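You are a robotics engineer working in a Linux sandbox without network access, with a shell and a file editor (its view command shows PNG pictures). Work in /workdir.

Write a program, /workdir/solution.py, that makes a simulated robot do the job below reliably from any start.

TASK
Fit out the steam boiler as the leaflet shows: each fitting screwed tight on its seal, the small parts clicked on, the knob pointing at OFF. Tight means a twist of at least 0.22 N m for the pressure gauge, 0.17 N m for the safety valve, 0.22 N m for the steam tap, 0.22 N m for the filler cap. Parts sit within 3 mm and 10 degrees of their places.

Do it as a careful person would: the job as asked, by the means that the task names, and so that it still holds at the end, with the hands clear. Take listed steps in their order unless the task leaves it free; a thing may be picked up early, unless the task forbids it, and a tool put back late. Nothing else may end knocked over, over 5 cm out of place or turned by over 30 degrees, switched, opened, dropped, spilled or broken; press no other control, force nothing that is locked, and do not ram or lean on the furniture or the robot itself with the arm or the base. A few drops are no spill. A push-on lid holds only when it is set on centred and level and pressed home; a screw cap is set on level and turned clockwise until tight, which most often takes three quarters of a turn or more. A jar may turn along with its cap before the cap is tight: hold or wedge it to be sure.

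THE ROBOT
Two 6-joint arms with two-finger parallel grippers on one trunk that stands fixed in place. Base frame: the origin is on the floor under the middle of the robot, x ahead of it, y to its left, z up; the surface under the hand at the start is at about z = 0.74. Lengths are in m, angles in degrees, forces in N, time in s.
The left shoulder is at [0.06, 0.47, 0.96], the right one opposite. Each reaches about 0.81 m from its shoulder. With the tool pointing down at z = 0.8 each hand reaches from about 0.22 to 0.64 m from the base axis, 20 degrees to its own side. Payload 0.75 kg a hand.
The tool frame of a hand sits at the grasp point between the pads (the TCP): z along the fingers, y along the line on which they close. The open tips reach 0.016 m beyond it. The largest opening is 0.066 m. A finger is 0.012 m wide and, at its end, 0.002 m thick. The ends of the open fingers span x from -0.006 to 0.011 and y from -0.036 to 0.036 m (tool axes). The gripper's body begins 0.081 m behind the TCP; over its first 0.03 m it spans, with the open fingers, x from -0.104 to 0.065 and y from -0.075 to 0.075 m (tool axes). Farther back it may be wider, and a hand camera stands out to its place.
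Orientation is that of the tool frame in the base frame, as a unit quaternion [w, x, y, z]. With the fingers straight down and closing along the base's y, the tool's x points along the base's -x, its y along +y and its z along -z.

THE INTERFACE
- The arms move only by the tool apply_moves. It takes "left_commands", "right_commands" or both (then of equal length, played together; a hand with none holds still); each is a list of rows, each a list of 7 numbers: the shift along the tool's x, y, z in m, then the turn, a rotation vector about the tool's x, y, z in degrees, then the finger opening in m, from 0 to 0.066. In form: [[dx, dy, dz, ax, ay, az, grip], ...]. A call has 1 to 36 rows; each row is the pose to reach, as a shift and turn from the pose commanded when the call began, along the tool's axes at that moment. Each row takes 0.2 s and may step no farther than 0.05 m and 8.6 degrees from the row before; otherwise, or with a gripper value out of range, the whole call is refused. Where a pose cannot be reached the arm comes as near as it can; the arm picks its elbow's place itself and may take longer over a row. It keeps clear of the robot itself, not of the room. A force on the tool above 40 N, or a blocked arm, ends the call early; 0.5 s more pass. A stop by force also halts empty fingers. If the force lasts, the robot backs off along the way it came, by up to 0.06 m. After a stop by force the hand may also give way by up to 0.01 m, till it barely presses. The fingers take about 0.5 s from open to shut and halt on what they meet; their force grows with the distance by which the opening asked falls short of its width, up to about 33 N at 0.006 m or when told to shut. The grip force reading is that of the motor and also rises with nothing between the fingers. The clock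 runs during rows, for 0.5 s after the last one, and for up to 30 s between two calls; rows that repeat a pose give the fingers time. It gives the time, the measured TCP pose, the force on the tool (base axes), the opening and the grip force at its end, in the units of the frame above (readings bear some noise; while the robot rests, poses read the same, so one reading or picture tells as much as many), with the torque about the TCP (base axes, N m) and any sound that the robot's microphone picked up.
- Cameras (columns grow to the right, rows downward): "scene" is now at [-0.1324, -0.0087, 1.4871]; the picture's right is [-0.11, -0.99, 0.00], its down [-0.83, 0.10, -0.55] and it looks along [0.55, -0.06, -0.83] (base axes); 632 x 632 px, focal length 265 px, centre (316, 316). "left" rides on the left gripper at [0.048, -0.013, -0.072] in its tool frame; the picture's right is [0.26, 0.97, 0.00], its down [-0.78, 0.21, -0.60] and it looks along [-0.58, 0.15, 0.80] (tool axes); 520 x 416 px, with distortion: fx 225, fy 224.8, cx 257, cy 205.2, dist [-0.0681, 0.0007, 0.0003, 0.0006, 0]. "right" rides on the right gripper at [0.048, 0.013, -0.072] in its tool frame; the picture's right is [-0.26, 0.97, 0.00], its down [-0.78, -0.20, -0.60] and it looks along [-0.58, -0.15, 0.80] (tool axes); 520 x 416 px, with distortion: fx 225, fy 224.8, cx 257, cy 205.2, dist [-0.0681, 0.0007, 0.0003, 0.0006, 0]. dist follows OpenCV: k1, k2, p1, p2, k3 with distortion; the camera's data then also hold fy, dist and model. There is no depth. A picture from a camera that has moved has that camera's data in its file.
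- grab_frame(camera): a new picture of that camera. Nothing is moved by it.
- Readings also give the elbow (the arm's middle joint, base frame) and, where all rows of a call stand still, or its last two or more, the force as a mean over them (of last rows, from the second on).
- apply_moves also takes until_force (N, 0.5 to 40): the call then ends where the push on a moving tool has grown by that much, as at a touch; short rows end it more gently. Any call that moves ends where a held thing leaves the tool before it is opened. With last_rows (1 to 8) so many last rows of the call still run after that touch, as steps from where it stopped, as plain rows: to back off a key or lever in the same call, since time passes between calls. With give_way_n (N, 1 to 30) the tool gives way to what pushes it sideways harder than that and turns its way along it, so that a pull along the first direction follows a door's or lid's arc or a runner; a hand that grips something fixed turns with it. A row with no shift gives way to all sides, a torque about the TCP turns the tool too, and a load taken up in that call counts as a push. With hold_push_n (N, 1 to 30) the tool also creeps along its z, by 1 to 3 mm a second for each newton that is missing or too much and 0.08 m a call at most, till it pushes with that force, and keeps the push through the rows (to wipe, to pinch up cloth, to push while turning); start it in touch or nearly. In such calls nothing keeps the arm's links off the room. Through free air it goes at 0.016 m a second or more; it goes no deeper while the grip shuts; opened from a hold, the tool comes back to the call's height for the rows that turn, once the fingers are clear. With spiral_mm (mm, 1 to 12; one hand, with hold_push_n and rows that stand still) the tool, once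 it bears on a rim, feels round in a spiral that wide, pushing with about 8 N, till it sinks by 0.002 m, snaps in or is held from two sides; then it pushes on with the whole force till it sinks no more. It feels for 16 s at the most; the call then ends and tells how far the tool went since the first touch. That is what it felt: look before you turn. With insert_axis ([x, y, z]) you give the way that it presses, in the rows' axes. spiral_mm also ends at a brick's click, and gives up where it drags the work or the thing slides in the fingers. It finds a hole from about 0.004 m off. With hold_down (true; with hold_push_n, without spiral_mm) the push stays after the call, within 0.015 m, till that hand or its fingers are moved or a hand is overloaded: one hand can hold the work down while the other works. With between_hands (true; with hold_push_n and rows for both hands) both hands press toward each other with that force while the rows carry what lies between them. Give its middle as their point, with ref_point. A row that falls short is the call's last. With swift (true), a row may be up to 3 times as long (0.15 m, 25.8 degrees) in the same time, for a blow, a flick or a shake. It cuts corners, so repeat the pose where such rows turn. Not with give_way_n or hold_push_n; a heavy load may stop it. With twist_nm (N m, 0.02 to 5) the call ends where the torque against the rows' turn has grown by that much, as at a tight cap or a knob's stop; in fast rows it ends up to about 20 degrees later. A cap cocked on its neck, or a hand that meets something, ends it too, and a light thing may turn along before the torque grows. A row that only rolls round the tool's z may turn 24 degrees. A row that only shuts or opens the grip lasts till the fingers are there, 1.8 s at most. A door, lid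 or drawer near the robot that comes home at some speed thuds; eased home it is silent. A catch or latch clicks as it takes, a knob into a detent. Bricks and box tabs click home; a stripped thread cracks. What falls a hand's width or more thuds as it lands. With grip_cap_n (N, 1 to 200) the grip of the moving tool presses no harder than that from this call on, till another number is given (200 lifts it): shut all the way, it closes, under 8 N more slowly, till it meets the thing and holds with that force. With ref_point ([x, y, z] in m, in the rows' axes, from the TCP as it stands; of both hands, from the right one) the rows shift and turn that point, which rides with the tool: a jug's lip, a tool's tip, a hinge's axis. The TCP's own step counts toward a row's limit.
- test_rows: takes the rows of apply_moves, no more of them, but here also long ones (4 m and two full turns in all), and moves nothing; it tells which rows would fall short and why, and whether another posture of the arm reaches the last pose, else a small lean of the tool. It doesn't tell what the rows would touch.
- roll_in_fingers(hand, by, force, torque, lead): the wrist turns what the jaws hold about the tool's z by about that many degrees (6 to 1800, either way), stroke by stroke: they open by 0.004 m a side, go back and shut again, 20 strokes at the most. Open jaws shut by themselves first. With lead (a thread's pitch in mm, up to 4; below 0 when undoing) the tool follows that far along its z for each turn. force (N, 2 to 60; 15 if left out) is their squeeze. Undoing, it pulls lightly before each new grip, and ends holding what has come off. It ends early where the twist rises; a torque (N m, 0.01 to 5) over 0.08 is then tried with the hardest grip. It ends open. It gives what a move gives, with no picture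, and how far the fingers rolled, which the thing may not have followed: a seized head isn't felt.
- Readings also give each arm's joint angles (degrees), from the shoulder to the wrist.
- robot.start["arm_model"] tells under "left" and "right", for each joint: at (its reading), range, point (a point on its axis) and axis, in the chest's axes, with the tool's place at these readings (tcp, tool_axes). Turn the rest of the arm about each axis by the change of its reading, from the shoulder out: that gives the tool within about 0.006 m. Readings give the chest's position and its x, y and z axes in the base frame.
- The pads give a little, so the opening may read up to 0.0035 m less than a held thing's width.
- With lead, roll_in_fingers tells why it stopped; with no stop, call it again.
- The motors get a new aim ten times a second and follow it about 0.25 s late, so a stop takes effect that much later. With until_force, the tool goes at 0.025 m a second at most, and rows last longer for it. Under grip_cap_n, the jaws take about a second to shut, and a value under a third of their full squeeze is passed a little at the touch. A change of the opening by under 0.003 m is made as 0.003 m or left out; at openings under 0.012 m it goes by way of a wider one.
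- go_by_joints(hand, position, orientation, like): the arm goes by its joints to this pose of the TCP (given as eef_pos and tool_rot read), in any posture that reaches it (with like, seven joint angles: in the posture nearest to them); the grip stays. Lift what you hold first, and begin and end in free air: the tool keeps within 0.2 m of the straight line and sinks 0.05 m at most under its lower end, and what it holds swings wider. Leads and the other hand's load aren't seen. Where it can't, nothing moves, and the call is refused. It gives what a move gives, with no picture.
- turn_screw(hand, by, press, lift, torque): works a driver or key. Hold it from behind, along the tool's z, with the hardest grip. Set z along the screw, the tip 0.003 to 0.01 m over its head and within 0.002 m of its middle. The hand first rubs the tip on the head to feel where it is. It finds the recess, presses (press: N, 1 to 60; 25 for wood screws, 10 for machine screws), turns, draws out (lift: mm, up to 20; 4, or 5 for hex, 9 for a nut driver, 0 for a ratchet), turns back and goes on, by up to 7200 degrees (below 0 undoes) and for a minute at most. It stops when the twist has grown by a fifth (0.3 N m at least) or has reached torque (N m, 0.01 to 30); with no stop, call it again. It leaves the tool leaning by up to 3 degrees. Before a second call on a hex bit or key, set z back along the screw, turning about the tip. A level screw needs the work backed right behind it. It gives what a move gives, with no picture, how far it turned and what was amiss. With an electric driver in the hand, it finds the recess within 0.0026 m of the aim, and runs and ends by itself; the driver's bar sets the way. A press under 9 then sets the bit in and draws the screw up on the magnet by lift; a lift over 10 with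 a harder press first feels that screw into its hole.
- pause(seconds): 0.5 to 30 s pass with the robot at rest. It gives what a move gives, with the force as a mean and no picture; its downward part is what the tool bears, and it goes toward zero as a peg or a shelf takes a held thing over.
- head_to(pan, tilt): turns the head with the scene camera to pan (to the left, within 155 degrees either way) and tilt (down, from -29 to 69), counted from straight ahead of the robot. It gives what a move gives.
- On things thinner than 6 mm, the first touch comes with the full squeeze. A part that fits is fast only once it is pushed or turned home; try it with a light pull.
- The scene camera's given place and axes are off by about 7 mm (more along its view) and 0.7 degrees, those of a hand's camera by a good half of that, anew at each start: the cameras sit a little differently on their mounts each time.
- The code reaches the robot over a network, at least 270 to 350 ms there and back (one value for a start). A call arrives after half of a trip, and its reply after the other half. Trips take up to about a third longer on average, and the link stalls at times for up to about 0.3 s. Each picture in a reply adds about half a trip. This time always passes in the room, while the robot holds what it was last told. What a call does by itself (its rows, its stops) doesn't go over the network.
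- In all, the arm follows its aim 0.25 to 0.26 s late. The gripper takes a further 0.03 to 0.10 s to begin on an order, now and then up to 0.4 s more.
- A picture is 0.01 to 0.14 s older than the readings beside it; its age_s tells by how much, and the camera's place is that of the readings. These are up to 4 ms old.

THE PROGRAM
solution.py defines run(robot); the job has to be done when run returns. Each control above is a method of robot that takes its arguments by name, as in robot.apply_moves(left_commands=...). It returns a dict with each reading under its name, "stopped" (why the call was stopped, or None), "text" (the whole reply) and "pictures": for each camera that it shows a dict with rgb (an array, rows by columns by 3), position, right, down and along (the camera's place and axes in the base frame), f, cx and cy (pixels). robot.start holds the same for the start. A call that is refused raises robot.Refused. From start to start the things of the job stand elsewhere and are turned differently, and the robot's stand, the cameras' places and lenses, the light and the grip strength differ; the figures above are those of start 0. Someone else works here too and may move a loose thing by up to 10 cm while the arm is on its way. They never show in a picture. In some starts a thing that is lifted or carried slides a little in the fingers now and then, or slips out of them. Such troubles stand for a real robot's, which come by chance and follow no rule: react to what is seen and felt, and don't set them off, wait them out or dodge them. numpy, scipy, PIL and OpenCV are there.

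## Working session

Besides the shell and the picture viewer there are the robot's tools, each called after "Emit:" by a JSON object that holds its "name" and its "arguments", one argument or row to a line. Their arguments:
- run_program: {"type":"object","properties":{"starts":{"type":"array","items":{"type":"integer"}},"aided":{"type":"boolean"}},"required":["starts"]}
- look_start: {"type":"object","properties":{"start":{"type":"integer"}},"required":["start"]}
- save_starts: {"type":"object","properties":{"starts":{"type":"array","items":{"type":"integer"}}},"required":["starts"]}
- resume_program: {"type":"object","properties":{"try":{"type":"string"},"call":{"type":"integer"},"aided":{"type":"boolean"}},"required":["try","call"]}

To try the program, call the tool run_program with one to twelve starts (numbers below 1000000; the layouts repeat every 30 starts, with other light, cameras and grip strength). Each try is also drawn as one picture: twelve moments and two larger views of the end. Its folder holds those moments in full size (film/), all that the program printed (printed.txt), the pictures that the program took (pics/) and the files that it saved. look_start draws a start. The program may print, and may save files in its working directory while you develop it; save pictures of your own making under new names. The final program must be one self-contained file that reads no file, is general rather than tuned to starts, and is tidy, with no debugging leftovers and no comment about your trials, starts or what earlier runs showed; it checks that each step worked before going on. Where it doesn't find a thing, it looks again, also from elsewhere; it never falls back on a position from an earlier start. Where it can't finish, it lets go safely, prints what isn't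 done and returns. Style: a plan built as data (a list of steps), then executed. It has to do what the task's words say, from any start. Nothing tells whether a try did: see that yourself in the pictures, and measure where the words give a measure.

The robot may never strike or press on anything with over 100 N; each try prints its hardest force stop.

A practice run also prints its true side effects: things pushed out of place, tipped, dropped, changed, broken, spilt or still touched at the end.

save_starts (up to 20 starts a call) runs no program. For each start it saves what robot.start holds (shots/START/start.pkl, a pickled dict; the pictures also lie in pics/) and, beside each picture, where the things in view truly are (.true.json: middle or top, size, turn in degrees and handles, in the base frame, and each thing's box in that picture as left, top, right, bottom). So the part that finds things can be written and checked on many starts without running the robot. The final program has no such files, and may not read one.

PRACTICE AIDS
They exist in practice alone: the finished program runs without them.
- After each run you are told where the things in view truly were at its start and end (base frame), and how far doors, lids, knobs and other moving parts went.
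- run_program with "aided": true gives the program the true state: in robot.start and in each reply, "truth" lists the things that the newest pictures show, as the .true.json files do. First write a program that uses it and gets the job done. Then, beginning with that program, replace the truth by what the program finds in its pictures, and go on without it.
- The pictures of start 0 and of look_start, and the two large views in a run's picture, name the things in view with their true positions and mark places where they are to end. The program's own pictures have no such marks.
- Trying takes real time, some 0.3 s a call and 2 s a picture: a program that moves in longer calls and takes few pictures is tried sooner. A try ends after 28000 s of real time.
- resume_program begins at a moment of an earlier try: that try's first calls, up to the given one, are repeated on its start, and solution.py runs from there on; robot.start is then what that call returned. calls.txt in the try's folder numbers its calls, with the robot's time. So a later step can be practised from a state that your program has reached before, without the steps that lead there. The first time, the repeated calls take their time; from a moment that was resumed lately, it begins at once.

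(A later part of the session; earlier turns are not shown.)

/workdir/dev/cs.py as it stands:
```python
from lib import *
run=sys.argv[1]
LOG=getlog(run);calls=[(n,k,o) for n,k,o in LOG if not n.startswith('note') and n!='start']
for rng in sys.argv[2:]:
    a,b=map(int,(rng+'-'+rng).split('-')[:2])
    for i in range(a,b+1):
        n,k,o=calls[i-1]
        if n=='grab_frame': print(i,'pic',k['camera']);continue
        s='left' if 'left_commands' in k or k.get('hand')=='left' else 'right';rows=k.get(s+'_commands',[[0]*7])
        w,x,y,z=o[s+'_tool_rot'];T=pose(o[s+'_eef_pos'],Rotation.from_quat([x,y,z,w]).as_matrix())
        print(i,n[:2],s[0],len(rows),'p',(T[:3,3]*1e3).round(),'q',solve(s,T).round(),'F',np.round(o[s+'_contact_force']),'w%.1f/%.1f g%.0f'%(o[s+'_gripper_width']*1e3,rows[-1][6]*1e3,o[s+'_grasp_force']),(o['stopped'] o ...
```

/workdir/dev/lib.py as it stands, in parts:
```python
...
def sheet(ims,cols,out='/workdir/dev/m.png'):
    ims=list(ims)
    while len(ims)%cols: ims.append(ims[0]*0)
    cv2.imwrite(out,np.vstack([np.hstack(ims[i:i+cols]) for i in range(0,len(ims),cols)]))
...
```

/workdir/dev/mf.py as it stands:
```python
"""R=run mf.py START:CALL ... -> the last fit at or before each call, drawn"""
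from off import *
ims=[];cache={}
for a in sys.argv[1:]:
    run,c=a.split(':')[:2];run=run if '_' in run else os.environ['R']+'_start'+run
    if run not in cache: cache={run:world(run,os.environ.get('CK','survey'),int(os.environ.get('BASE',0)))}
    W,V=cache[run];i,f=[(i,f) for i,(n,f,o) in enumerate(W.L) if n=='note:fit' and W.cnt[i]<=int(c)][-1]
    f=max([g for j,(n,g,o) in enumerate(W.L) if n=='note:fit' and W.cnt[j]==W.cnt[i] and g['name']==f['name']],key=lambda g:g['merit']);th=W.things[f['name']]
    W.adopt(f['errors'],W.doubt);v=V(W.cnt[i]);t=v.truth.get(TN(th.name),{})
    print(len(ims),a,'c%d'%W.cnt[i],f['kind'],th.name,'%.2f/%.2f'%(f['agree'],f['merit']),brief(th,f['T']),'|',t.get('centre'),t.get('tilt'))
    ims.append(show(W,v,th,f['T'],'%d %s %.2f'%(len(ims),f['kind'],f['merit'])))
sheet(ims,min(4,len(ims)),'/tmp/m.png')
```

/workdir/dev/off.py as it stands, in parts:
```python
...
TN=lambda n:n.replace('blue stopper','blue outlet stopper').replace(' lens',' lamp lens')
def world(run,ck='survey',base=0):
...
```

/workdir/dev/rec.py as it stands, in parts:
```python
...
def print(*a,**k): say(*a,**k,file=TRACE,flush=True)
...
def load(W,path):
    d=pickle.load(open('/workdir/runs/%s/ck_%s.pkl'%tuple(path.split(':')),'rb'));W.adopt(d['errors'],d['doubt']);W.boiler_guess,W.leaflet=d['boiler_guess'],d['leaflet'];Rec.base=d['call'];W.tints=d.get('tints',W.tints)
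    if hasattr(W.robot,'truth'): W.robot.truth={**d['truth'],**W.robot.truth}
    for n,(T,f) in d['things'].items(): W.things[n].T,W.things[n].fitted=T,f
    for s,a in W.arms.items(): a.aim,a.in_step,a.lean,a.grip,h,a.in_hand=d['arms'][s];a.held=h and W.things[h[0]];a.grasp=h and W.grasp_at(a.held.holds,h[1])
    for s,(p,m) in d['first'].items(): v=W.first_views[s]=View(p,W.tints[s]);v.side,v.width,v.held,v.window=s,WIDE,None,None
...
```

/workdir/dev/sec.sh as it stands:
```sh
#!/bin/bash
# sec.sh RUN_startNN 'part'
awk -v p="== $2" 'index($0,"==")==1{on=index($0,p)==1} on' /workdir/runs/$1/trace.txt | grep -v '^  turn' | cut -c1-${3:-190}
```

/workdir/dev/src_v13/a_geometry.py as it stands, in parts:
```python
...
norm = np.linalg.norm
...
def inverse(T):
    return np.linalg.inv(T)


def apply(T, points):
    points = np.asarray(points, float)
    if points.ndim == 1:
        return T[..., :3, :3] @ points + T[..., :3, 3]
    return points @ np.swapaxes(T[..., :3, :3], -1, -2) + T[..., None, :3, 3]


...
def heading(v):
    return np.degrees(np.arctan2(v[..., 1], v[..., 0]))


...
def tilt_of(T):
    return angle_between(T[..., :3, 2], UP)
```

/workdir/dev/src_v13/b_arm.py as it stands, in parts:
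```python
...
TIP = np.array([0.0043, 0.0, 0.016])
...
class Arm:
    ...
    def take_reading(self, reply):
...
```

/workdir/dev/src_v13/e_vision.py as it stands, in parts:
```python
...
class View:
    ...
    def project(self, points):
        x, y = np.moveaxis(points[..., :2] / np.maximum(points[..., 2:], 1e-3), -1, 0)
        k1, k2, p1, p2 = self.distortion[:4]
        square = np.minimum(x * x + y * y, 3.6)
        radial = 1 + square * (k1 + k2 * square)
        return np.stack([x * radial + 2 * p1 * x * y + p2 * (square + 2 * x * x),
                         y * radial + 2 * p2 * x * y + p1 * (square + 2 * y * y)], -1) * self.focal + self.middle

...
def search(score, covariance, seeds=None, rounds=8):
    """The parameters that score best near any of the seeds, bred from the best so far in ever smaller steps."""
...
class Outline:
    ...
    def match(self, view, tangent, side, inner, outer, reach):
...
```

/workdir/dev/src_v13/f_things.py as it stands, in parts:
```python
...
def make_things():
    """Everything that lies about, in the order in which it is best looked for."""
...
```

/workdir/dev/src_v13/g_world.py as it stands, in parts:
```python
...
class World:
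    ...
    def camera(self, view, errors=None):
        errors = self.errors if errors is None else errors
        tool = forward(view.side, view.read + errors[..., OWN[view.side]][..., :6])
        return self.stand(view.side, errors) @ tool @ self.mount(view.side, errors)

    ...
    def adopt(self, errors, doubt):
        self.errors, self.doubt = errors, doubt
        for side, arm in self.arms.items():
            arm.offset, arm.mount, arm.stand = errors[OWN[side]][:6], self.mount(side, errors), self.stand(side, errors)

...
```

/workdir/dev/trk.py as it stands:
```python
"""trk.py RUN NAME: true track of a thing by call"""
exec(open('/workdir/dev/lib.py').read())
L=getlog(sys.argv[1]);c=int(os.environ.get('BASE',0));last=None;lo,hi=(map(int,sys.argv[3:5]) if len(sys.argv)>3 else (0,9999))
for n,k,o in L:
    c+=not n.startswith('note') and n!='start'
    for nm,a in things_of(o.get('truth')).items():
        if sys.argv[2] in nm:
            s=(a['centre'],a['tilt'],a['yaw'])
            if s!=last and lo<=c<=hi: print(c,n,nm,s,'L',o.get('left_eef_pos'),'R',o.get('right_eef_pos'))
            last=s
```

```bash
cd /workdir/dev && cat > tp.py <<'E'
"""tp.py RUN a-b : fingertip paths in my frame"""
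from off import *
W,V=world(sys.argv[1]);a,b=map(int,sys.argv[2].split('-'))
for i,(n,k,o) in enumerate(W.L):
    if a<=W.cnt[i]<=b:
        if n=='note:fit': W.adopt(k['errors'],W.doubt);print('   fit',k['kind'],k['name'],'%.2f'%k['merit'],(k['T'][:3,3]*1e3).round(1),'t%.0f'%tilt_of(k['T']))
        elif n=='apply_moves':
            s='left' if 'left_commands' in k else 'right';arm=W.arms[s];arm.take_reading(o)
            tips=apply(arm.tool,TIP+np.outer([1,-1],[0,arm.width/2,0]))*1e3
            print(W.cnt[i],s[0],tips[tips[:,2].argmin()].round(1),'F',arm.force.round())
E
python3 tp.py 091_start135 197-216; python3 tp.py 091_start135 225-243; R=091 python3 mf.py 135:198 135:200 135:225 135:227
```

```text
197 l [536.3 308.5 799.7] F [ 6. -1.  4.]
   fit confirm black seal 0.55 [525.8 281.7 757.7] t1
199 l [543.6 308.9 776.1] F [-21.   2.   4.]
   fit confirm black seal 0.56 [525.8 281.6 757.3] t1
201 l [539.4 307.8 767.8] F [ 8. -1.  4.]
202 l [538.1 307.5 762.6] F [-5.  2.  5.]
203 l [537.8 307.  757.9] F [-21.   3.   6.]
204 l [539.1 307.2 756. ] F [-22.   2.   5.]
205 l [542.7 307.2 754.7] F [ 6. -0.  1.]
206 l [542.2 307.5 753.6] F [-5.  1.  2.]
207 l [539.9 307.4 754.4] F [-11.   1.   3.]
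208 l [539.  306.1 755.9] F [-10.   2.   3.]
209 l [538.4 304.8 757.2] F [-14.   1.   4.]
210 l [538.1 303.1 756.6] F [-8.  2.  4.]
211 l [536.4 301.8 757.2] F [-14.   0.   4.]
212 l [535.3 301.8 758.8] F [ 6.  0. -8.]
213 l [536.9 301.6 763.4] F [10. -0. -8.]
214 l [534.8 295.5 771.5] F [24. -2. -8.]
215 l [530.7 288.5 772.4] F [24. -2. -6.]
216 l [528.9 288.  811.8] F [ 7. -2. -7.]
   fit confirm black seal 0.67 [525.  278.2 760.6] t0
226 l [503.5 257.2 777.5] F [-2.  1.  4.]
   fit confirm black seal 0.67 [524.9 278.2 760.9] t0
228 l [503.  257.8 767.4] F [-10.  10.   5.]
229 l [503.3 257.2 764.3] F [-11.  10.   6.]
230 l [505.2 254.6 761.9] F [-3.  3.  5.]
231 l [505.4 254.7 760.4] F [ 4. -4.  4.]
232 l [503.7 256.6 755.8] F [-4.  4.  3.]
233 l [504.  257.6 756.4] F [-5.  5.  4.]
234 l [505.6 258.3 757.9] F [-3.  3.  4.]
235 l [506.5 259.  757.3] F [-3.  3.  4.]
236 l [508.6 260.6 757.1] F [ 1. -0.  4.]
237 l [508. 262. 757.] F [-3.  3.  4.]
238 l [507.9 263.  758.5] F [ 2. -4. -8.]
239 l [509.  262.2 762.8] F [ 6. -5. -9.]
240 l [508.  261.5 765.8] F [  6.  -4. -10.]
241 l [512.7 268.4 772.1] F [ 2. -2. -8.]
242 l [518.4 272.4 773.4] F [-8.  5.  0.]
243 l [518.6 274.3 811.2] F [-0. -1. -9.]
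0 135:198 c198 confirm black seal 0.42/0.55 [526. 282. 760.] t1 h-65 | [0.523, 0.278, 0.764] 0
1 135:200 c200 confirm black seal 0.46/0.56 [526. 282. 759.] t1 h-79 | [0.523, 0.278, 0.764] 0
2 135:225 c225 confirm black seal 0.56/0.67 [525. 278. 763.] t0 h-174 | [0.523, 0.277, 0.764] 0
3 135:227 c227 confirm black seal 0.54/0.67 [525. 278. 763.] t0 h-176 | [0.523, 0.277, 0.764] 0
```

View /tmp/m.png

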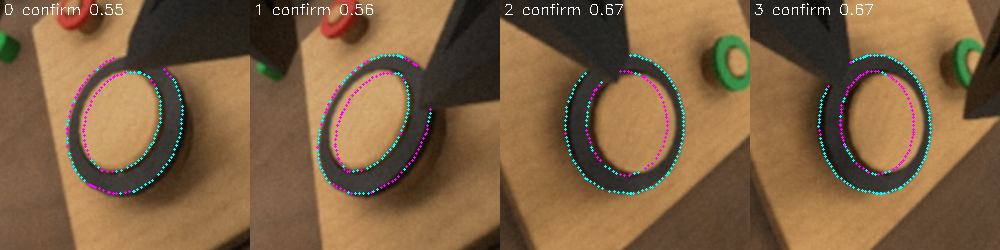

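```bash
cd /workdir/dev && cat > sv.py <<'E'
"""sv.py RUN... : survey result against truth"""
from off import *
for run in sys.argv[1:]:
    d=pickle.load(open('/workdir/runs/%s/ck_survey.pkl'%run,'rb'));ths=make_things();print(run)
    for n,(T,f) in d['things'].items():
        t=d['truth'].get(TN(n))
        if t is None or T is None: print('  ',n,'none',T is None);continue
        e=(apply(T,ths[n].shape.centre)-t['centre'])*1e3
        if os.environ.get('A') or norm(e)>14 or 'board' in n: print('  ',n,e.round(),'head %.0f yaw %.0f'%(heading(T[:3,0]),t['yaw']),'tilt %.0f %s'%(tilt_of(T),t.get('tilt')))
E
python3 sv.py $(cd ../runs; ls -d 091_*); A=1 python3 sv.py 091_start135 | head -8
```

```text
091_start123
   seal board [-0. -1. -0.] head 84 yaw -96 tilt 0 0
   fitting board [-1.  3. -0.] head -99 yaw -99 tilt 3 0
091_start126
   seal board [ 1. -3. -0.] head 97 yaw -82 tilt 0 0
   fitting board [-10.  -6.  -0.] head -117 yaw -116 tilt 0 0
091_start128
   seal board [-2. -2. -0.] head 67 yaw -113 tilt 0 0
   fitting board none True
091_start129
   seal board [-2. -1. -0.] head 73 yaw -107 tilt 1 0
   fitting board [ 0.  1. -0.] head -90 yaw -90 tilt 2 0
091_start133
   seal board [ 0. -5. -0.] head 84 yaw -96 tilt 0 0
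   fitting board [-5. -2. -0.] head -90 yaw -90 tilt 1 0
091_start135
   seal board [-2.  4. -0.] head 95 yaw -85 tilt 1 0
   fitting board [ 8.  5. -0.] head -79 yaw -80 tilt 2 0
091_start137
   seal board [-5.  3. -0.] head 99 yaw -82 tilt 0 0
   fitting board [-1.  8. -0.] head -85 yaw -85 tilt 3 0
091_start139
   seal board [ 9. -5. -0.] head 90 yaw -90 tilt 0 0
   fitting board [ 2. -6. -0.] head -86 yaw -85 tilt 0 0
091_start135
   seal board [-2.  4. -0.] head 95 yaw -85 tilt 1 0
   fitting board [ 8.  5. -0.] head -79 yaw -80 tilt 2 0
   stopper stand [6. 3. 0.] head -9 yaw -90 tilt 0 0
   black seal [-1.  4. -1.] head 95 yaw -85 tilt 1 0
   green seal [-3.  5.  2.] head -1 yaw -85 tilt 11 0
   red seal [-1.  3. -0.] head 95 yaw -85 tilt 1 0
   blue seal [-2.  5.  3.] head -13 yaw -85 tilt 9 0
```

```bash
cd /workdir && cat > dev/pr.py <<'E'
import sys,re,glob,numpy as np
for f in sorted(glob.glob('/workdir/runs/%s*/trace.txt'%sys.argv[1])):
    L=open(f).read().split('\n');out=[]
    for i,l in enumerate(L):
        if l.startswith(' pry '):
            m=next(x for x in L[i:] if x.startswith('  pried'))
            g=lambda s:[(np.array(eval(a)),float(b),float(c)) for a,b,c in re.findall(r'(\[[-\d., ]+\]) y([-\d.]+) t(\d+)',s)]
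            a,b=g(l),g(m)
            if len(a)==2==len(b): out.append('%s%s t%d b%d'%(l.split()[1][:2],'+' if np.linalg.norm((b[0][0]-b[1][0]-a[0][0]+a[1][0]))>.004 or b[0][2]>5 else '-',b[0][2],np.linalg.norm(b[1][0]-a[1][0])*1e3))
    print(f.split('/')[3],' | '.join(out[:9]))
E
python3 dev/pr.py 089; python3 dev/pr.py 09
```

```text
089_start60 
089_start62 
089_start64 
089_start67 
089_start72 
089_start76 
089_start78 
089_start88 
090_start100 bl+ t29 b3 | gr+ t65 b0
090_start102 bl+ t13 b10 | bl+ t14 b10 | bl+ t29 b10 | gr+ t57 b0
090_start103 bl+ t29 b1 | gr+ t64 b0
090_start108 bl+ t25 b5 | gr+ t59 b1
090_start118 bl+ t26 b6 | gr+ t58 b1
090_start91 bl+ t29 b5 | gr+ t57 b3
090_start94 bl+ t31 b8 | gr+ t59 b0
090_start95 bl+ t26 b9 | gr+ t59 b0
091_start123 bl- t0 b2 | bl- t0 b2 | bl+ t30 b7 | gr- t0 b3 | gr+ t59 b1
091_start126 bl+ t29 b1 | gr+ t58 b0
091_start128 bl+ t30 b3 | gr+ t58 b1
091_start129 bl+ t30 b2 | gr+ t54 b1
091_start133 bl+ t30 b6 | gr+ t59 b0
091_start135 bl- t0 b0 | bl- t0 b0 | bl- t0 b0 | bl- t0 b0 | bl- t0 b1 | bl- t0 b0 | bl- t0 b0 | bl- t0 b0 | bl- t0 b0
091_start137 bl+ t13 b11 | bl+ t14 b10 | bl+ t14 b13 | bl+ t10 b3 | bl+ t0 b0 | bl+ t29 b4 | gr+ t59 b0
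091_start139 bl+ t25 b9 | gr+ t59 b1
```

```bash
cd /workdir/dev && ./sec.sh 091_start137 'black seal' 170 | head -24; python3 tp.py 091_start137 $(grep -m1 ' pry ' ../runs/091_start137/trace.txt | sed 's/.* c\([0-9]*\) .*/\1/' | awk '{print $1+3"-"$1+24}')
```

```text
== black seal t115 c51
 pry black seal c51 [0.464, 0.25, 0.764] y-82.0 t0 [0.424, 0.28, 0.754] y-82.0 t0
  pried c79 (array([447., 239., 765.]), 13) [0.453, 0.235, 0.766] y-83.0 t13 [0.418, 0.27, 0.754] y-85.0 t0
 pry black seal c79 [0.453, 0.235, 0.766] y-83.0 t13 [0.418, 0.27, 0.754] y-85.0 t0
  pried c108 (array([436., 227., 768.]), 14) [0.444, 0.224, 0.766] y-87.0 t14 [0.412, 0.262, 0.754] y-90.0 t0
 pry black seal c108 [0.444, 0.224, 0.766] y-87.0 t14 [0.412, 0.262, 0.754] y-90.0 t0
  pried c133 (array([424., 216., 766.]), 14) [0.432, 0.213, 0.767] y-91.0 t14 [0.402, 0.253, 0.754] y-94.0 t0
 pry black seal c133 [0.432, 0.213, 0.767] y-91.0 t14 [0.402, 0.253, 0.754] y-94.0 t0
  pried c161 (array([429., 218., 765.]), 10) [0.435, 0.215, 0.767] y-89.0 t10 [0.405, 0.254, 0.754] y-93.0 t0
 take green lens c164 left hold 0 lean 7 [0.349, 0.066, 0.748] y67.0 t0
  held c178 w18.9 g33 [0.87] [ 0.2  0.3 -3.2 -0.3  0.   0. ] [0.349, 0.065, 0.788] y67.0 t0
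  set c189 [314.  14. 747.] t0 [0.319, 0.011, 0.748] y-37.0 t0
black seal, try 1: no hand can get at the black seal
 pry black seal c208 [0.435, 0.215, 0.767] y-89.0 t10 [0.405, 0.254, 0.754] y-93.0 t0
  pried c235 (array([431., 222., 764.]), 0) [0.438, 0.216, 0.764] y-91.0 t0 [0.405, 0.254, 0.754] y-93.0 t0
 pry black seal c235 [0.438, 0.216, 0.764] y-91.0 t0 [0.405, 0.254, 0.754] y-93.0 t0
  pried c262 (array([444., 228., 765.]), 30) [0.451, 0.224, 0.765] y-86.0 t29 [0.409, 0.256, 0.754] y-91.0 t0
 take black seal c262 left hold 0 lean 30 [0.451, 0.224, 0.765] y-86.0 t29
  held c280 w5.9 g21 [0.92] [-0.2 -0.  -0.9  0.3 -1.7  0.1] [0.452, 0.225, 0.815] y-88.0 t28
   sight c291 [-0.8  0.3  5.5 -0.1 -0.2] [0.69, 0.69] [0.452, 0.055, 0.878] y-105.0 t0
  sink c299 n3 [ 0.6 -0.9  2.2 -0.1 -0.4] w5.9 F22 [0.453, 0.054, 0.874] y-105.0 t0 
  seat c303 [-0.  -0.2 25.3] tilt 18.8 head 61 [0.454, 0.054, 0.868] y-106.0 t19
  push c328 n14 left 20.6 click 0 l lean 16 [-1.7  0.7] [0.454, 0.054, 0.868] y-107.0 t20
  seat c332 [ 0.9 -0.6 24.7] tilt 22.6 head 59 [0.454, 0.054, 0.868] y-107.0 t23
   fit confirm black seal 0.82 [456.9 253.6 763.3] t0
55 l [474.1 278.9 778.9] F [-17.   3.   5.]
   fit confirm black seal 0.59 [456.4 252.8 762.7] t0
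57 l [472.2 279.9 770.7] F [6. 0. 5.]
58 l [470.8 279.4 763.7] F [0. 2. 6.]
59 l [469.2 278.9 759.4] F [-10.   3.   5.]
60 l [470.3 278.7 757.6] F [-17.   3.   6.]
61 l [471.9 278.2 757.5] F [ 7. -0.  2.]
62 l [471.9 276.9 758.3] F [-0.  1.  2.]
63 l [471.  275.2 760.1] F [ 2. -0.  2.]
64 l [469.2 273.7 760.4] F [-4.  1.  5.]
65 l [468.7 273.1 759.6] F [-0.  1.  3.]
66 l [466.4 273.2 757.5] F [-9.  2.  4.]
67 l [466.8 271.9 758. ] F [-7.  2.  6.]
68 l [466.7 271.5 758.5] F [ 7. -1. -9.]
69 l [467.  271.4 762.1] F [  8.  -2. -10.]
70 l [468.6 270.9 766. ] F [ 16.  -3. -10.]
71 l [464.1 268.7 773.7] F [16. -2. -8.]
72 l [460.3 260.  773.3] F [20. -2. -8.]
73 l [457.3 258.9 811.4] F [ 4. -1. -9.]
74 l [413.1 247.6 861.3] F [15. -8. -3.]
```

```bash
cd /workdir/dev && ./sec.sh 091_start139 'green seal' 170 | head -14; ./sec.sh 091_start139 'pressure gauge' 170 | head -24
```

```text
== green seal t311 c153
 pry green seal c153 [0.541, 0.388, 0.764] y-92.0 t0 [0.504, 0.355, 0.754] y-93.0 t0
  pried c179 (array([554., 391., 765.]), 59) [0.546, 0.396, 0.763] y-77.0 t59 [0.505, 0.356, 0.754] y-93.0 t0
 take green seal c179 left hold 3 lean 13 [0.546, 0.396, 0.763] y-77.0 t59
!! 190 stopped in row 2 (left hand): the force on the tool passed its limit at 40 N (the readings
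green seal, try 1: the left arm was stopped: stopped in row 2 (left hand): the force on the tool passed its limit at 40 N (the readings are from after the stop); the comm
  set c202 [365. 264. 742.] t0 [0.353, 0.275, 0.742] y118.0 t0
 take green seal c209 left hold 1 lean 37 [0.353, 0.275, 0.742] y118.0 t0
  held c222 w3.7 g20 [0.86] [-2.4  0.1 -0.7 -0.4 -1.6 -0.3] [0.353, 0.278, 0.791] y109.0 t1
   sight c235 [ 0.1 -2.   7.4  0.   0. ] [0.91] [0.495, -0.046, 0.872] y173.0 t1
  sink c247 n2 [0.  0.1 0.1 0.8 0.4] w3.7 F12 [0.495, -0.044, 0.863] y172.0 t0 
  sink c258 n0 [ 0.9  0.5 -2.3 -2.1  2. ] w3.7 F10 [0.495, -0.045, 0.862] y174.0 t3 
  sink c269 n0 [ 1.   0.8 -3.2 -3.   3. ] w3.7 F9 [0.496, -0.045, 0.862] y175.0 t7 
  seat c273 [-0.7  0.3  5.6] tilt 3.8 head 63 [0.495, -0.045, 0.849] y-175.0 t9
== pressure gauge t1695 c892
 take pressure gauge c892 left hold 0 lean 7 [0.291, 0.05, 0.762] y-156.0 t0
  held c905 w48.5 g33 [0.55] [ 2.   0.4 -0.9 -0.6 -8.8  3. ] [0.291, 0.05, 0.8] y-156.0 t0
   sight c916 [-0.3 -0.9 12.9  1.1  3.3] [0.37, 0.28] [0.5, 0.153, 0.891] y176.0 t14
   sight c937 [-1.2  0.7 14.1 -0.1  1.3] [0.39] [0.497, 0.155, 0.891] y178.0 t12
  sink c944 n3 [ 1.4 -1.2 10.2 -0.1  0.8] w48.5 F16 [0.499, 0.153, 0.887] y177.0 t13 
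  rub n16 [ 4.5 -1.6]
  sink c962 n2 [ 0.4 -0.3  9.6 -0.1  0.3] w48.5 F10 [0.502, 0.153, 0.887] y177.0 t10 
   sight c975 [-2.1  1.  12.4  0.9  8.6] [0.32, 0.33] [0.501, 0.156, 0.891] y179.0 t16
  sink c986 n7 [1.8 0.8 2.8 1.2 8.2] w48.5 F10 [0.505, 0.156, 0.881] y178.0 t16 
  strokes c988 left 300 lean 0 run_down
pressure gauge, try 1: the fingers missed the pressure gauge
 take green lens c1033 left hold 0 lean 22 [0.583, 0.207, 0.748] y-82.0 t0
  held c1047 w18.9 g33 [0.78] [ 0.3 -0.1 -0.9  0.1 -1.9  0. ] [0.581, 0.208, 0.789] y-82.0 t0
  set c1060 [365. 347. 747.] t0 [0.356, 0.35, 0.748] y68.0 t0
pressure gauge, try 2: no hand can get at the pressure gauge
pressure gauge, try 3: no hand can get at the pressure gauge
pressure gauge, try 4: no hand can get at the pressure gauge
pressure gauge, try 5: no hand can get at the pressure gauge
pressure gauge, try 6: no hand can get at the pressure gauge
FAILED pressure gauge
```

```bash
cd /workdir/dev && python3 cs.py 091_start139 184-197 | cut -c1-150; python3 trk.py 091_start139 'seal board' 170 210 | head; python3 trk.py 091_start139 'green seal' 170 210 | head;  R=091 python3 mf.py 139:181 139:183 139:905 139:910 139:916 139:937 139:975 139:1000
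```

```text
184 ap l 2 p [547. 387. 798.] q [-16.  38.  87.  21.  53.   2.] F [ 2. -2.  5.] w14.8/15.0 g0 
185 ap l 2 p [547. 387. 794.] q [-16.  38.  87.  21.  52.   1.] F [ 2. -1.  6.] w14.8/15.0 g0 
186 ap l 2 p [547. 387. 791.] q [-16.  38.  87.  20.  52.   1.] F [-1.  0.  5.] w14.8/15.0 g0 
187 ap l 2 p [546. 387. 789.] q [-16.  39.  87.  20.  52.   1.] F [-9.  2.  4.] w14.8/15.0 g0 
188 ap l 2 p [548. 386. 788.] q [-16.  39.  87.  21.  52.   1.] F [-9.  2.  4.] w14.8/15.0 g0 
189 ap l 2 p [549. 387. 789.] q [-16.  39.  87.  20.  51.   1.] F [-12.   5.   5.] w4.4/0.0 g19 
190 ap l 2 p [550. 388. 791.] q [-16.  39.  87.  21.  51.   1.] F [ 6. -2.  1.] w3.7/0.0 g20 in row 2 (left hand): the force on the tool passed its li
191 ap l 1 p [550. 388. 791.] q [-16.  39.  87.  21.  51.   1.] F [ 7. -2.  2.] w3.7/0.0 g20 
192 ap l 11 p [548. 388. 825.] q [-16.  35.  86.  19.  56.   3.] F [-0.  1. -8.] w3.7/0.0 g20 
193 go l 1 p [548. 388. 825.] q [-16.  35.  86.  19.  56.   3.] F [11. -3. -1.] w3.7/0.0 g20 
194 ap l 28 p [361. 286. 839.] q [ -15.   14.  124.  -42.   47. -130.] F [12. -1. -6.] w3.3/0.0 g19 
195 ap l 6 p [339. 278. 804.] q [ -15.   18.  132.  -59.   41. -142.] F [ 3. -1.  5.] w3.3/0.0 g20 
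196 ap l 6 p [337. 276. 774.] q [ -15.   24.  131.  -65.   39. -134.] F [-8.  4.  7.] w3.3/0.0 g20 
197 ap l 2 p [340. 275. 771.] q [ -15.   25.  131.  -67.   39. -134.] F [-8.  2.  6.] w3.3/0.0 g20 
171 apply_moves seal board ([0.504, 0.356, 0.754], 0, -93.0) L [0.5504, 0.377, 0.8055] R [0.2975, -0.4154, 1.0627]
172 apply_moves seal board ([0.505, 0.356, 0.754], 0, -93.0) L [0.5569, 0.3787, 0.8082] R [0.2975, -0.4154, 1.0627]
188 apply_moves seal board ([0.506, 0.356, 0.754], 0, -93.0) L [0.5479, 0.3863, 0.7883] R [0.2975, -0.4154, 1.0628]
190 apply_moves seal board ([0.494, 0.324, 0.754], 0, -100.0) L [0.5504, 0.3883, 0.7909] R [0.2975, -0.4154, 1.0628]
170 apply_moves green seal ([0.542, 0.389, 0.766], 11, -94.0) L [0.546, 0.3688, 0.7975] R [0.2975, -0.4154, 1.0627]
171 apply_moves green seal ([0.545, 0.395, 0.763], 57, -76.0) L [0.5504, 0.377, 0.8055] R [0.2975, -0.4154, 1.0627]
172 apply_moves green seal ([0.548, 0.396, 0.764], 62, -68.0) L [0.5569, 0.3787, 0.8082] R [0.2975, -0.4154, 1.0627]
173 apply_moves green seal ([0.546, 0.396, 0.763], 59, -77.0) L [0.5564, 0.3818, 0.8465] R [0.2975, -0.4154, 1.0627]
189 apply_moves green seal ([0.547, 0.397, 0.763], 62, -75.0) L [0.5492, 0.3873, 0.7888] R [0.2975, -0.4154, 1.0628]
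190 apply_moves green seal ([0.547, 0.395, 0.765], 78, -57.0) L [0.5504, 0.3883, 0.7909] R [0.2975, -0.4154, 1.0628]
192 apply_moves green seal ([0.545, 0.394, 0.8], 78, -56.0) L [0.548, 0.388, 0.825] R [0.2975, -0.4154, 1.0628]
194 apply_moves green seal ([0.372, 0.273, 0.825], 63, 116.0) L [0.3612, 0.286, 0.8386] R [0.2975, -0.4154, 1.0628]
195 apply_moves green seal ([0.353, 0.269, 0.788], 55, 127.0) L [0.3389, 0.278, 0.8043] R [0.2975, -0.4154, 1.0628]
196 apply_moves green seal ([0.351, 0.268, 0.757], 54, 126.0) L [0.3374, 0.2762, 0.774] R [0.2975, -0.4154, 1.0628]
0 139:181 c181 confirm green seal 0.81/1.01 [554. 393. 763.] t59 h63 | [0.546, 0.396, 0.763] 59
1 139:183 c183 confirm green seal 0.81/1.04 [554. 393. 763.] t59 h63 | [0.546, 0.396, 0.763] 59
2 139:905 c905 judged pressure gauge 0.37/0.55 [296.  45. 799.] t10 h31 | [0.291, 0.05, 0.8] 0
3 139:910 c907 judged pressure gauge 0.40/0.40 [504. 151. 920.] t3 h-2 | [0.498, 0.156, 0.919] 10
4 139:916 c916 judged pressure gauge 0.38/0.37 [504. 149. 888.] t3 h-15 | [0.5, 0.153, 0.891] 14
5 139:937 c937 judged pressure gauge 0.39/0.39 [502. 151. 890.] t1 h10 | [0.497, 0.155, 0.891] 12
6 139:975 c975 judged pressure gauge 0.33/0.33 [504. 152. 889.] t7 h-20 | [0.501, 0.156, 0.891] 16
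7 139:1000 c975 judged pressure gauge 0.33/0.33 [504. 152. 889.] t7 h-20 | [0.501, 0.156, 0.891] 16
```

View /tmp/m.png

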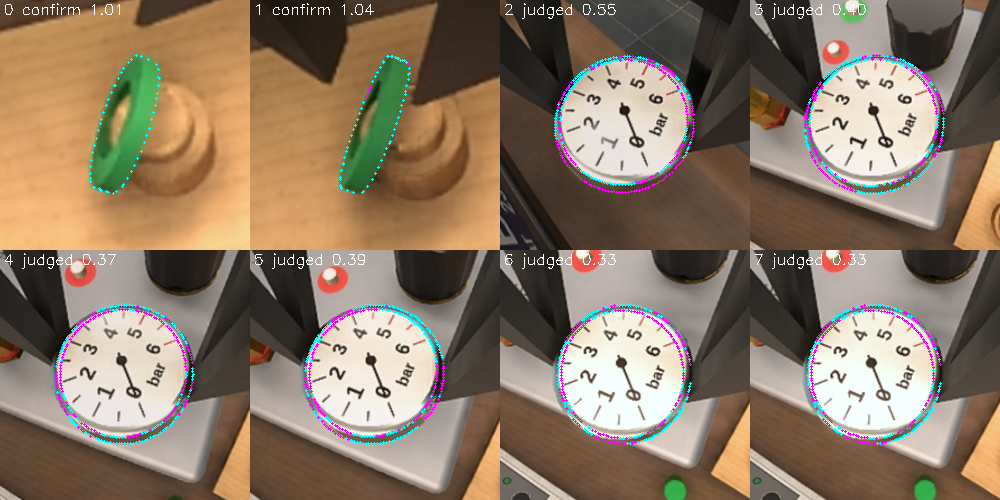

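```bash
cd /workdir && cat > dev/ih.py <<'E'
import sys,re,glob,numpy as np,collections
D=collections.defaultdict(list)
for f in sorted(sum((glob.glob('/workdir/runs/%s*/trace.txt'%a) for a in sys.argv[1:]),[])):
    part=None;last=None
    for l in open(f):
        if l.startswith('=='): part=re.match(r'== (.*) t\d',l)[1]
        if l.startswith(' take'): lean=re.search(r'lean (\d+)',l)[1]
        if l.startswith('   sight'): last=l
        if l.startswith('  sink') and last:
            m=re.search(r'\[([\d., ]+)\] \[.* t(\d+)',last)
            if m: D[part].append((int(m[2]),max(eval('[%s]'%m[1])),lean,f.split('/')[3].replace('_start','/')));
            last=None
for p,v in D.items(): print(p,len(v),'tilt',sorted(x[0] for x in v)[::-1][:14],'merit min %.2f med %.2f'%(min(x[1] for x in v),np.median([x[1] for x in v])),[x for x in v if x[0]>5][:5])
E
python3 dev/ih.py 083 084 085 086 087 088 09
```

```text
Traceback (most recent call last):
  File "/workdir/dev/ih.py", line 11, in <module>
    if m: D[part].append((int(m[2]),max(eval('[%s]'%m[1])),lean,f.split('/')[3].replace('_start','/')));
                                        ~~~~^^^^^^^^^^^^^
  File "<string>", line 1
    [ 0.1  0.2 12.6  0.3  0.1]
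      ^^^^^^^^
SyntaxError: invalid syntax. Perhaps you forgot a comma?
```

```bash
cd /workdir && sed -i "s/m=re.search(r'\\\\\[(\[\\\\d., \]+)/m=re.search(r'\\\\] \\\\[([\\\\d., ]+)/" dev/ih.py && grep -n 'm=re' dev/ih.py && python3 dev/ih.py 083 084 085 086 087 088 09
```

```text
10:            m=re.search(r'\] \[([\d., ]+)\] \[.* t(\d+)',last)
black seal 24 tilt [180, 179, 2, 1, 1, 1, 1, 1, 1, 1, 1, 1, 1, 0] merit min 0.55 med 0.70 [(179, 0.69, '0', '090/118'), (180, 0.81, '1', '091/129')]
green seal 23 tilt [180, 2, 2, 2, 2, 1, 1, 1, 1, 1, 1, 1, 1, 1] merit min 0.80 med 0.94 [(180, 0.97, '37', '083/69')]
red seal 25 tilt [3, 3, 2, 2, 2, 2, 2, 2, 1, 1, 1, 1, 1, 1] merit min 0.85 med 1.06 []
blue seal 24 tilt [4, 3, 3, 2, 2, 2, 2, 2, 2, 2, 2, 2, 2, 2] merit min 0.89 med 1.04 []
strainer 22 tilt [5, 5, 4, 3, 3, 3, 3, 3, 3, 3, 2, 2, 2, 2] merit min 0.30 med 0.41 []
filler cap 26 tilt [5, 4, 4, 3, 2, 2, 2, 2, 2, 2, 1, 1, 1, 1] merit min 0.32 med 0.51 []
safety valve 22 tilt [2, 1, 1, 1, 1, 1, 1, 1, 1, 1, 1, 1, 1, 0] merit min 0.65 med 0.76 []
steam tap 21 tilt [4, 3, 3, 3, 2, 2, 2, 2, 1, 1, 1, 1, 1, 1] merit min 0.45 med 0.65 []
pressure gauge 27 tilt [16, 12, 12, 10, 7, 7, 7, 6, 4, 3, 2, 2, 1, 1] merit min 0.33 med 0.51 [(6, 0.44, '33', '083/63'), (7, 0.41, '26', '083/65'), (7, 0.48, '23', '083/75'), (7, 0.5, '23', '083/75'), (10, 0.47, '48', '083/77')]
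red handwheel 25 tilt [3, 2, 2, 2, 2, 2, 2, 2, 2, 1, 1, 1, 1, 1] merit min 0.57 med 0.98 []
green lens 25 tilt [4, 4, 4, 4, 4, 4, 3, 3, 2, 2, 2, 2, 2, 1] merit min 0.35 med 0.67 []
red lens 26 tilt [4, 3, 3, 3, 2, 2, 2, 2, 1, 1, 1, 1, 1, 1] merit min 0.36 med 0.57 []
blue stopper 25 tilt [2, 2, 2, 2, 2, 2, 1, 1, 1, 1, 1, 1, 1, 1] merit min 0.67 med 0.86 []
heat knob 24 tilt [3, 2, 2, 2, 2, 2, 1, 1, 1, 1, 1, 1, 1, 1] merit min 0.47 med 0.59 []
```

```bash
cd /workdir/dev && cat > gz.py <<'E'
"""gz.py NAME prefix... -> zoomed first in-hand pictures"""
from off import *
import glob,re
name=sys.argv[1];ims=[]
for f in sorted(sum((glob.glob('/workdir/runs/%s*/trace.txt'%a) for a in sys.argv[2:]),[])):
    m=re.search(r' take %s .* lean (\d+).*\n  held c(\d+)'%name,open(f).read())
    if m and len(ims)<8:
        W,V=world(f.split('/')[3]);c=int(m[2]);i,g=[(i,g) for i,(n,g,o) in enumerate(W.L) if n=='note:fit' and W.cnt[i]<=c][-1]
        W.adopt(g['errors'],W.doubt);v=V(c);th=W.things[name];uv=v.project(apply(inverse(W.camera(v))@g['T'],th.shape.corners));lo,hi=uv.min(0),uv.max(0);mm=(lo+hi)/2;S=360;k=S/(hi-lo).max()*.9
        im=cv2.warpAffine((255*(v.rgb[:,:,::-1]/255)**.7).astype(np.uint8),np.array([[k,0,S/2-k*mm[0]],[0,k,S/2-k*mm[1]]]),(S,S),flags=cv2.INTER_CUBIC);ims.append(np.ascontiguousarray(im[::-1,::-1]))
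sheet(ims,4,'/tmp/m.png')
E
python3 gz.py 'pressure gauge' 090
```

```text
(no output)
```

View /tmp/m.png

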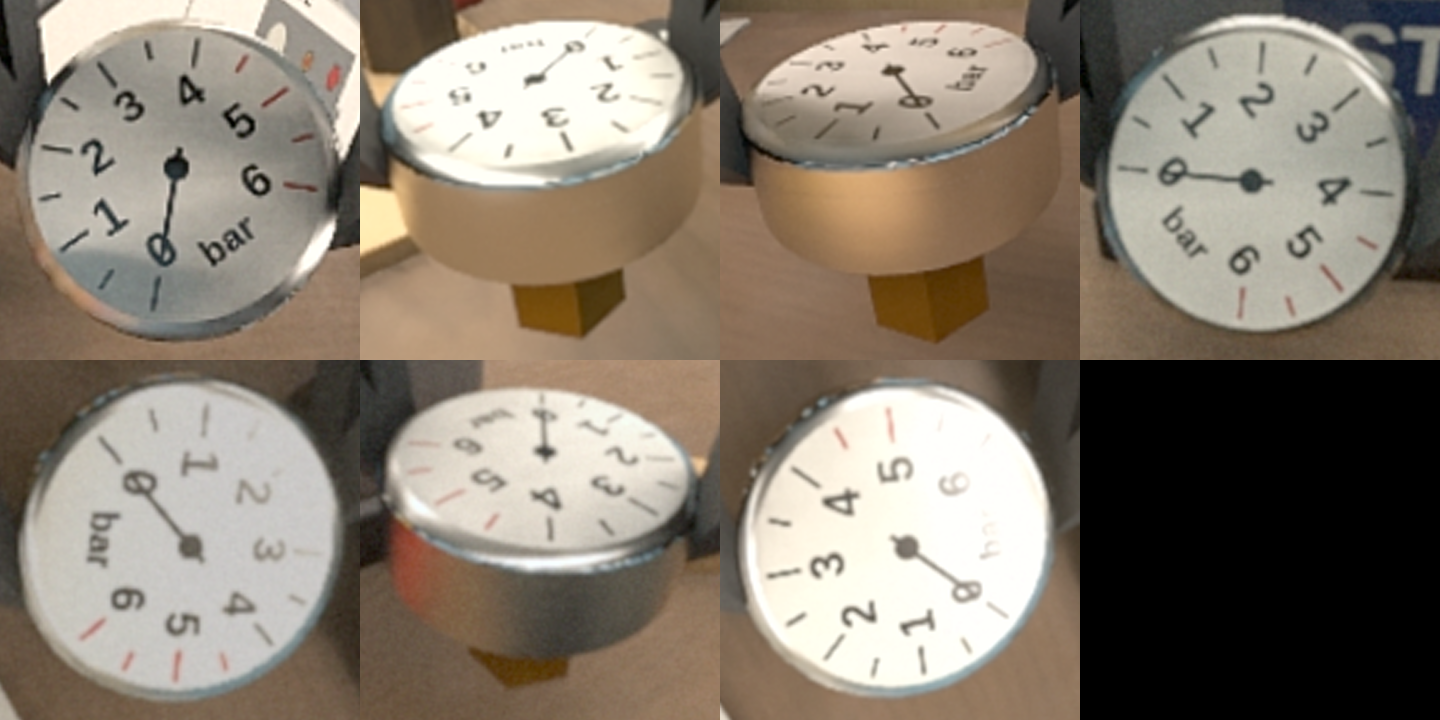

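```bash
cd /workdir/dev && python3 trk.py 091_start139 'pressure gauge' 985 1100 | cut -c1-90 | head -8; ./sec.sh 091_start123 'black seal' 150 | head -8;  ./sec.sh 091_start123 'red seal' 150 | head -26;
```

```text
985 apply_moves pressure gauge ([0.505, 0.155, 0.882], 16, 178.0) L [0.4961, 0.1535, 0.902
986 apply_moves pressure gauge ([0.505, 0.156, 0.881], 16, 178.0) L [0.4965, 0.1538, 0.901
987 apply_moves pressure gauge ([0.507, 0.156, 0.874], 21, 179.0) L [0.4926, 0.152, 0.8947
1000 apply_moves pressure gauge ([0.506, 0.156, 0.874], 22, 179.0) L [0.4959, 0.1607, 0.90
1001 apply_moves pressure gauge ([0.509, 0.156, 0.868], 28, 178.0) L [0.4959, 0.1615, 0.90
1002 apply_moves pressure gauge ([0.509, 0.156, 0.868], 27, 179.0) L [0.4971, 0.1633, 0.89
1003 apply_moves pressure gauge ([0.509, 0.155, 0.868], 27, 178.0) L [0.497, 0.1627, 0.899
1005 apply_moves pressure gauge ([0.509, 0.155, 0.868], 27, 177.0) L [0.4975, 0.1624, 0.89
== black seal t130 c54
 pry black seal c54 [0.593, 0.207, 0.764] y-96.0 t0 [0.561, 0.246, 0.754] y-96.0 t0
  pried c83 (array([593., 206., 764.]), 0) [0.594, 0.205, 0.764] y-101.0 t0 [0.562, 0.244, 0.754] y-96.0 t0
 pry black seal c83 [0.594, 0.205, 0.764] y-101.0 t0 [0.562, 0.244, 0.754] y-96.0 t0
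  pried c110 (array([595., 202., 763.]), 1) [0.596, 0.202, 0.764] y-103.0 t0 [0.564, 0.242, 0.754] y-96.0 t0
 pry black seal c110 [0.596, 0.202, 0.764] y-103.0 t0 [0.564, 0.242, 0.754] y-96.0 t0
  pried c138 (array([604., 190., 754.]), 31) [0.604, 0.189, 0.764] y-106.0 t30 [0.569, 0.236, 0.754] y-97.0 t0
  shove black seal c138 t322 [604. 190. 754.] tilt 31 [0.604, 0.189, 0.764] y-106.0 t30 3.7 left tips way -150 h13
== red seal t873 c495
 take red seal c495 left hold 0 lean 45 [0.509, 0.208, 0.764] y-95.0 t0
  held c518 w26.2 g10 [0.92, 0.92, 0.92, 0.92] [ 0.9  0.2 -2.6  0.   0.6 -0. ] [0.508, 0.209, 0.814] y-88.0 t2
   sight c531 [-0.3  0.6  4.5 -0.  -0. ] [0.83, 0.85, 0.85, 0.85] [0.545, -0.044, 0.868] y-140.0 t0
  sink c535 n2 [ 0.5 -1.9  3.4 -0.3 -0.5] w26.2 F5 [0.546, -0.047, 0.866] y-140.0 t1 
  seat c539 [-0.9  0.5 20.6] tilt 38.2 head 24 [0.546, -0.047, 0.86] y-145.0 t43
red seal, try 1: the red seal is not on its stud
 take red seal c551 left hold 3 lean 36 [0.546, -0.047, 0.86] y-145.0 t43
red seal, try 2: the fingers missed the red seal
 take red seal c573 left hold 2 lean 38 [0.545, -0.047, 0.86] y-148.0 t39
!! 590 stopped in row 2 (left hand): the force on the tool passed its limit at 40 N (the readings
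red seal, try 3: the left arm was stopped: stopped in row 2 (left hand): the force on the tool passed its limit at 40 N (the readings are from after t
 take red seal c605 right hold 3 lean 28 [0.546, -0.05, 0.859] y-152.0 t64
red seal, try 4: the fingers missed the red seal
 take red seal c626 right hold 0 lean 24 [0.546, -0.05, 0.859] y-152.0 t64
red seal, try 5: the red seal lies otherwise than it seemed
 take red seal c639 right hold 2 lean 36 [0.546, -0.05, 0.859] y-152.0 t64
red seal, try 6: the fingers missed the red seal
FAILED red seal
```

```bash
cd /workdir && cat > dev/sl.py <<'E'
import sys,re,glob,numpy as np,collections
D=collections.defaultdict(list)
for f in sorted(sum((glob.glob('/workdir/runs/%s*/trace.txt'%a) for a in sys.argv[1:]),[])):
    part=None;last=None;n=0
    for l in open(f):
        if l.startswith('=='): part=re.match(r'== (.*) t\d',l)[1]
        if l.startswith(' take'): lean=re.search(r'lean (\d+)',l)[1];n=0;last=None
        if l.startswith('  sink'): last=l;n+=1
        if l.startswith('  seat') and last and part.endswith('seal'):
            e=np.array(re.search(r'\[(.*?)\]',last)[1].split(),float);m=re.search(r', (0\.\d+)\] y\S+ t(\d+)',last);o=re.search(r', (0\.\d+)\] y\S+ t(\d+)',l)
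            if m and o:
                t=min(int(o[2]),180-int(o[2]));D[part].append('%s%.0f>%.0f/%d%s'%('*'*(n-1),float(m[1])*1e3-800,float(o[1])*1e3-800,t,' <<%s e%.1f L%s>>'%(f.split('/')[3].replace('_start','/'),np.hypot(*e[:2]),lean) if t>24 else ''))
            last=None
for p,v in D.items(): print(p,len(v),' '.join(v))
E
python3 dev/sl.py 083 084 085 086 087 088 09
```

```text
black seal 24 73>47/0 73>47/0 72>58/13 *72>55/14 73>58/14 72>47/0 73>47/0 73>71/1 73>71/3 73>47/0 73>47/0 73>71/2 74>67/46 <<090/118 e0.3 L26>> 73>47/0 73>67/16 72>55/13 73>72/1 74>72/1 *73>47/0 72>47/0 72>72/1 73>49/2 74>68/19 72>47/0
green seal 23 63>51/13 64>47/0 62>47/0 65>51/13 ***63>60/29 <<083/69 e0.7 L37>> 65>61/25 <<083/75 e0.7 L7>> 65>51/13 65>59/27 <<083/77 e1.5 L15>> 64>53/17 65>60/7 66>58/2 65>49/7 65>47/0 64>47/0 *62>54/15 65>47/0 *61>47/0 64>47/0 *63>59/3 65>59/20 64>47/0 62>47/0 **62>49/9
red seal 25 64>61/23 63>63/2 63>63/2 *62>62/2 *63>63/1 63>63/3 63>63/1 63>63/1 63>63/1 62>62/23 *63>63/5 *63>63/0 *63>63/0 64>62/4 63>63/1 64>61/13 66>60/43 <<091/123 e2.0 L45>> 63>63/0 65>61/7 *63>63/1 63>63/1 **67>58/69 <<091/135 e1.0 L30>> *65>58/69 <<091/135 e0.2 L30>> 63>63/2 *61>61/1
blue seal 24 63>63/2 *63>63/2 64>62/2 63>63/2 66>62/3 63>63/2 64>64/2 64>64/1 63>63/1 63>63/1 63>63/2 63>63/2 64>64/2 66>61/56 <<090/94 e0.8 L7>> 64>62/4 63>63/4 *63>63/2 63>63/2 64>64/2 63>63/1 63>63/2 63>63/0 63>63/2 63>63/1
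```

```bash
cd /workdir/dev && ./sec.sh 091_start135 'red seal' 150 | head -34; python3 - <<'E'
import pickle,numpy as np,glob
np.set_printoptions(precision=1,suppress=True,linewidth=200)
for f in sorted(glob.glob('/workdir/runs/091_*/ck_survey.pkl')):
    e=pickle.load(open(f,'rb'))['errors'];k=np.array([1]*6+[1e3]*3+[1]*3+[1e3]*3+[1]*2);print(f[18:26],e[:17]*k)
E
```

```text
== red seal t2511 c1305
 take red seal c1305 left hold 0 lean 30 [0.448, 0.275, 0.764] y-84.0 t0
   unseen c1322 w24.9 [0.0, 0.03, 0.06, 0.06, 0.49, 0.38, 0.41, 0.41] [0.446, 0.273, 0.764] y-90.0 t0
red seal, try 1: the red seal has stayed where it was
 take red seal c1332 left hold 0 lean 30 [0.446, 0.273, 0.764] y-90.0 t0
  held c1355 w25.8 g7 [0.75, 0.82, 0.82, 0.82] [-2.3 -1.2 -1.4 -0.1 -1.6  0. ] [0.444, 0.275, 0.814] y-94.0 t1
   sight c1366 [-2.3  0.6  3.   0.9  2.1] [0.89, 0.89, 0.89, 0.89] [0.492, -0.044, 0.871] y34.0 t3
  sink c1368 n0 [ 0.2 -0.3 -0.5  1.   1.6] w25.8 F12 [0.495, -0.045, 0.866] y34.0 t3 
  sink c1375 n0 [ 0.3  0.1  0.1  0.1 -0.9] w25.8 F32 [0.498, -0.044, 0.866] y34.0 t2 
  sink c1382 n2 [ 1.  -0.1  1.   0.4 -0.1] w25.8 F22 [0.499, -0.043, 0.867] y34.0 t3 
  seat c1386 [ 2.   2.1 16.5] tilt 64.7 head -125 [0.5, -0.042, 0.858] y36.0 t69
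red seal, try 2: the red seal is not on its stud
  shove red seal c1398 t2668 [504. -39. 855.] tilt 68 [0.5, -0.042, 0.858] y36.0 t69 2.3 right tips way 120 h111
  sink c1417 n12 [ 0.3 -0.1 -1.  -1.2  0.2] w0.0 F17 [0.5, -0.042, 0.858] y36.0 t69 
   creep c1428 [ 5. -4.  2.] [-3, -2, -4, -4, -4, 3, 2, 2, 2, 2, 2] F29
 take red seal c1444 right hold 1 lean 35 [0.477, -0.035, 0.845] y-12.0 t15
   unseen c1467 w25.2 [0.01, -0.02, -0.01, -0.01, 0.02, -0.01, 0.02, 0.02] [0.477, -0.036, 0.845] y-12.0 t15
red seal, try 3: the red seal has stayed where it was
 take red seal c1477 right hold 1 lean 32 [0.477, -0.036, 0.845] y-12.0 t15
   unseen c1501 w24.4 [0.15, 0.19, 0.16, 0.19, 0.44, 0.36, 0.24, 0.39] [0.477, -0.038, 0.845] y-3.0 t16
red seal, try 4: the red seal has stayed where it was
 take red seal c1511 left hold 1 lean 44 [0.477, -0.038, 0.845] y-3.0 t16
red seal, try 5: the red seal is not where it was
 take red seal c1526 right hold 1 lean 30 [0.473, 0.021, 0.842] y6.0 t0
  held c1551 w24.9 g1 [1.05, 1.03, 0.97, 0.97] [-0.2 -0.2  1.9 -0.7  1.8  0.4] [0.47, 0.02, 0.894] y5.0 t1
   sight c1562 [-1.2 -0.6  4.3  0.3  0.5] [1.03, 1.08, 1.05, 1.05] [0.491, -0.048, 0.871] y13.0 t0
   sight c1584 [-1.6 -1.6  6.4 -0.2  0.7] [1.03, 1.06, 1.05, 1.05] [0.491, -0.05, 0.874] y13.0 t2
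  sink c1593 n2 [-1.3 -1.4 -1.9 -0.6  1.2] w24.9 F20 [0.491, -0.05, 0.865] y13.0 t5 
  sink c1600 n0 [ 0.2 -0.1 -1.6  0.4 -0.4] w24.9 F7 [0.493, -0.048, 0.865] y13.0 t6 
  seat c1604 [-1.2 -1.9 14.5] tilt 61.6 head -28 [0.492, -0.049, 0.858] y-17.0 t69
red seal, try 6: the red seal is not on its stud
FAILED red seal
start123 [ 0.1  0.3 -0.2 -0.3  0.3 -2.2  0.9  4.  -0.2  0.2 -0.1 -0.4 -0.2 -0.   0.8 -0.1 -0.1]
start126 [-1.9  0.5  0.4  3.  -2.1  3.6 -1.2 -3.4  2.2  0.1 -0.3  0.2 -0.6  0.4  0.6  0.  -0.2]
start128 [ 0.3  0.   0.2 -2.1 -0.3 -1.8 -0.5  1.6  2.2 -0.2 -0.4 -0.4  0.   1.   0.5 -0.1  0.1]
start129 [ 0.4  0.5 -0.2 -1.3  0.1 -1.3 -1.2  4.3  1.1 -0.1 -0.  -0.1 -0.   0.5 -0.1 -0.1 -0.1]
start133 [-1.  -0.1  0.1  1.2 -0.8 -1.7  3.9  1.9  2.   0.1 -0.2 -0.1 -0.1 -1.6 -0.8  0.1 -0.1]
start135 [ 0.6  0.3 -0.1 -0.9 -0.1  5.1 -3.1 -0.1  0.3 -0.3  0.1 -0.6  0.1  0.7 -1.   0.  -0. ]
start137 [ 0.9  0.  -0.  -1.5  2.8  1.5  1.4  2.7  1.9 -0.3 -0.2 -0.2  0.1  1.8 -0.2 -0.1  0. ]
start139 [ 1.1  0.4 -0.8 -4.3 -1.6  1.6  1.5 -3.4  0.8 -0.4  0.2  0.1  0.1  0.3  0.8 -0.   0. ]
```

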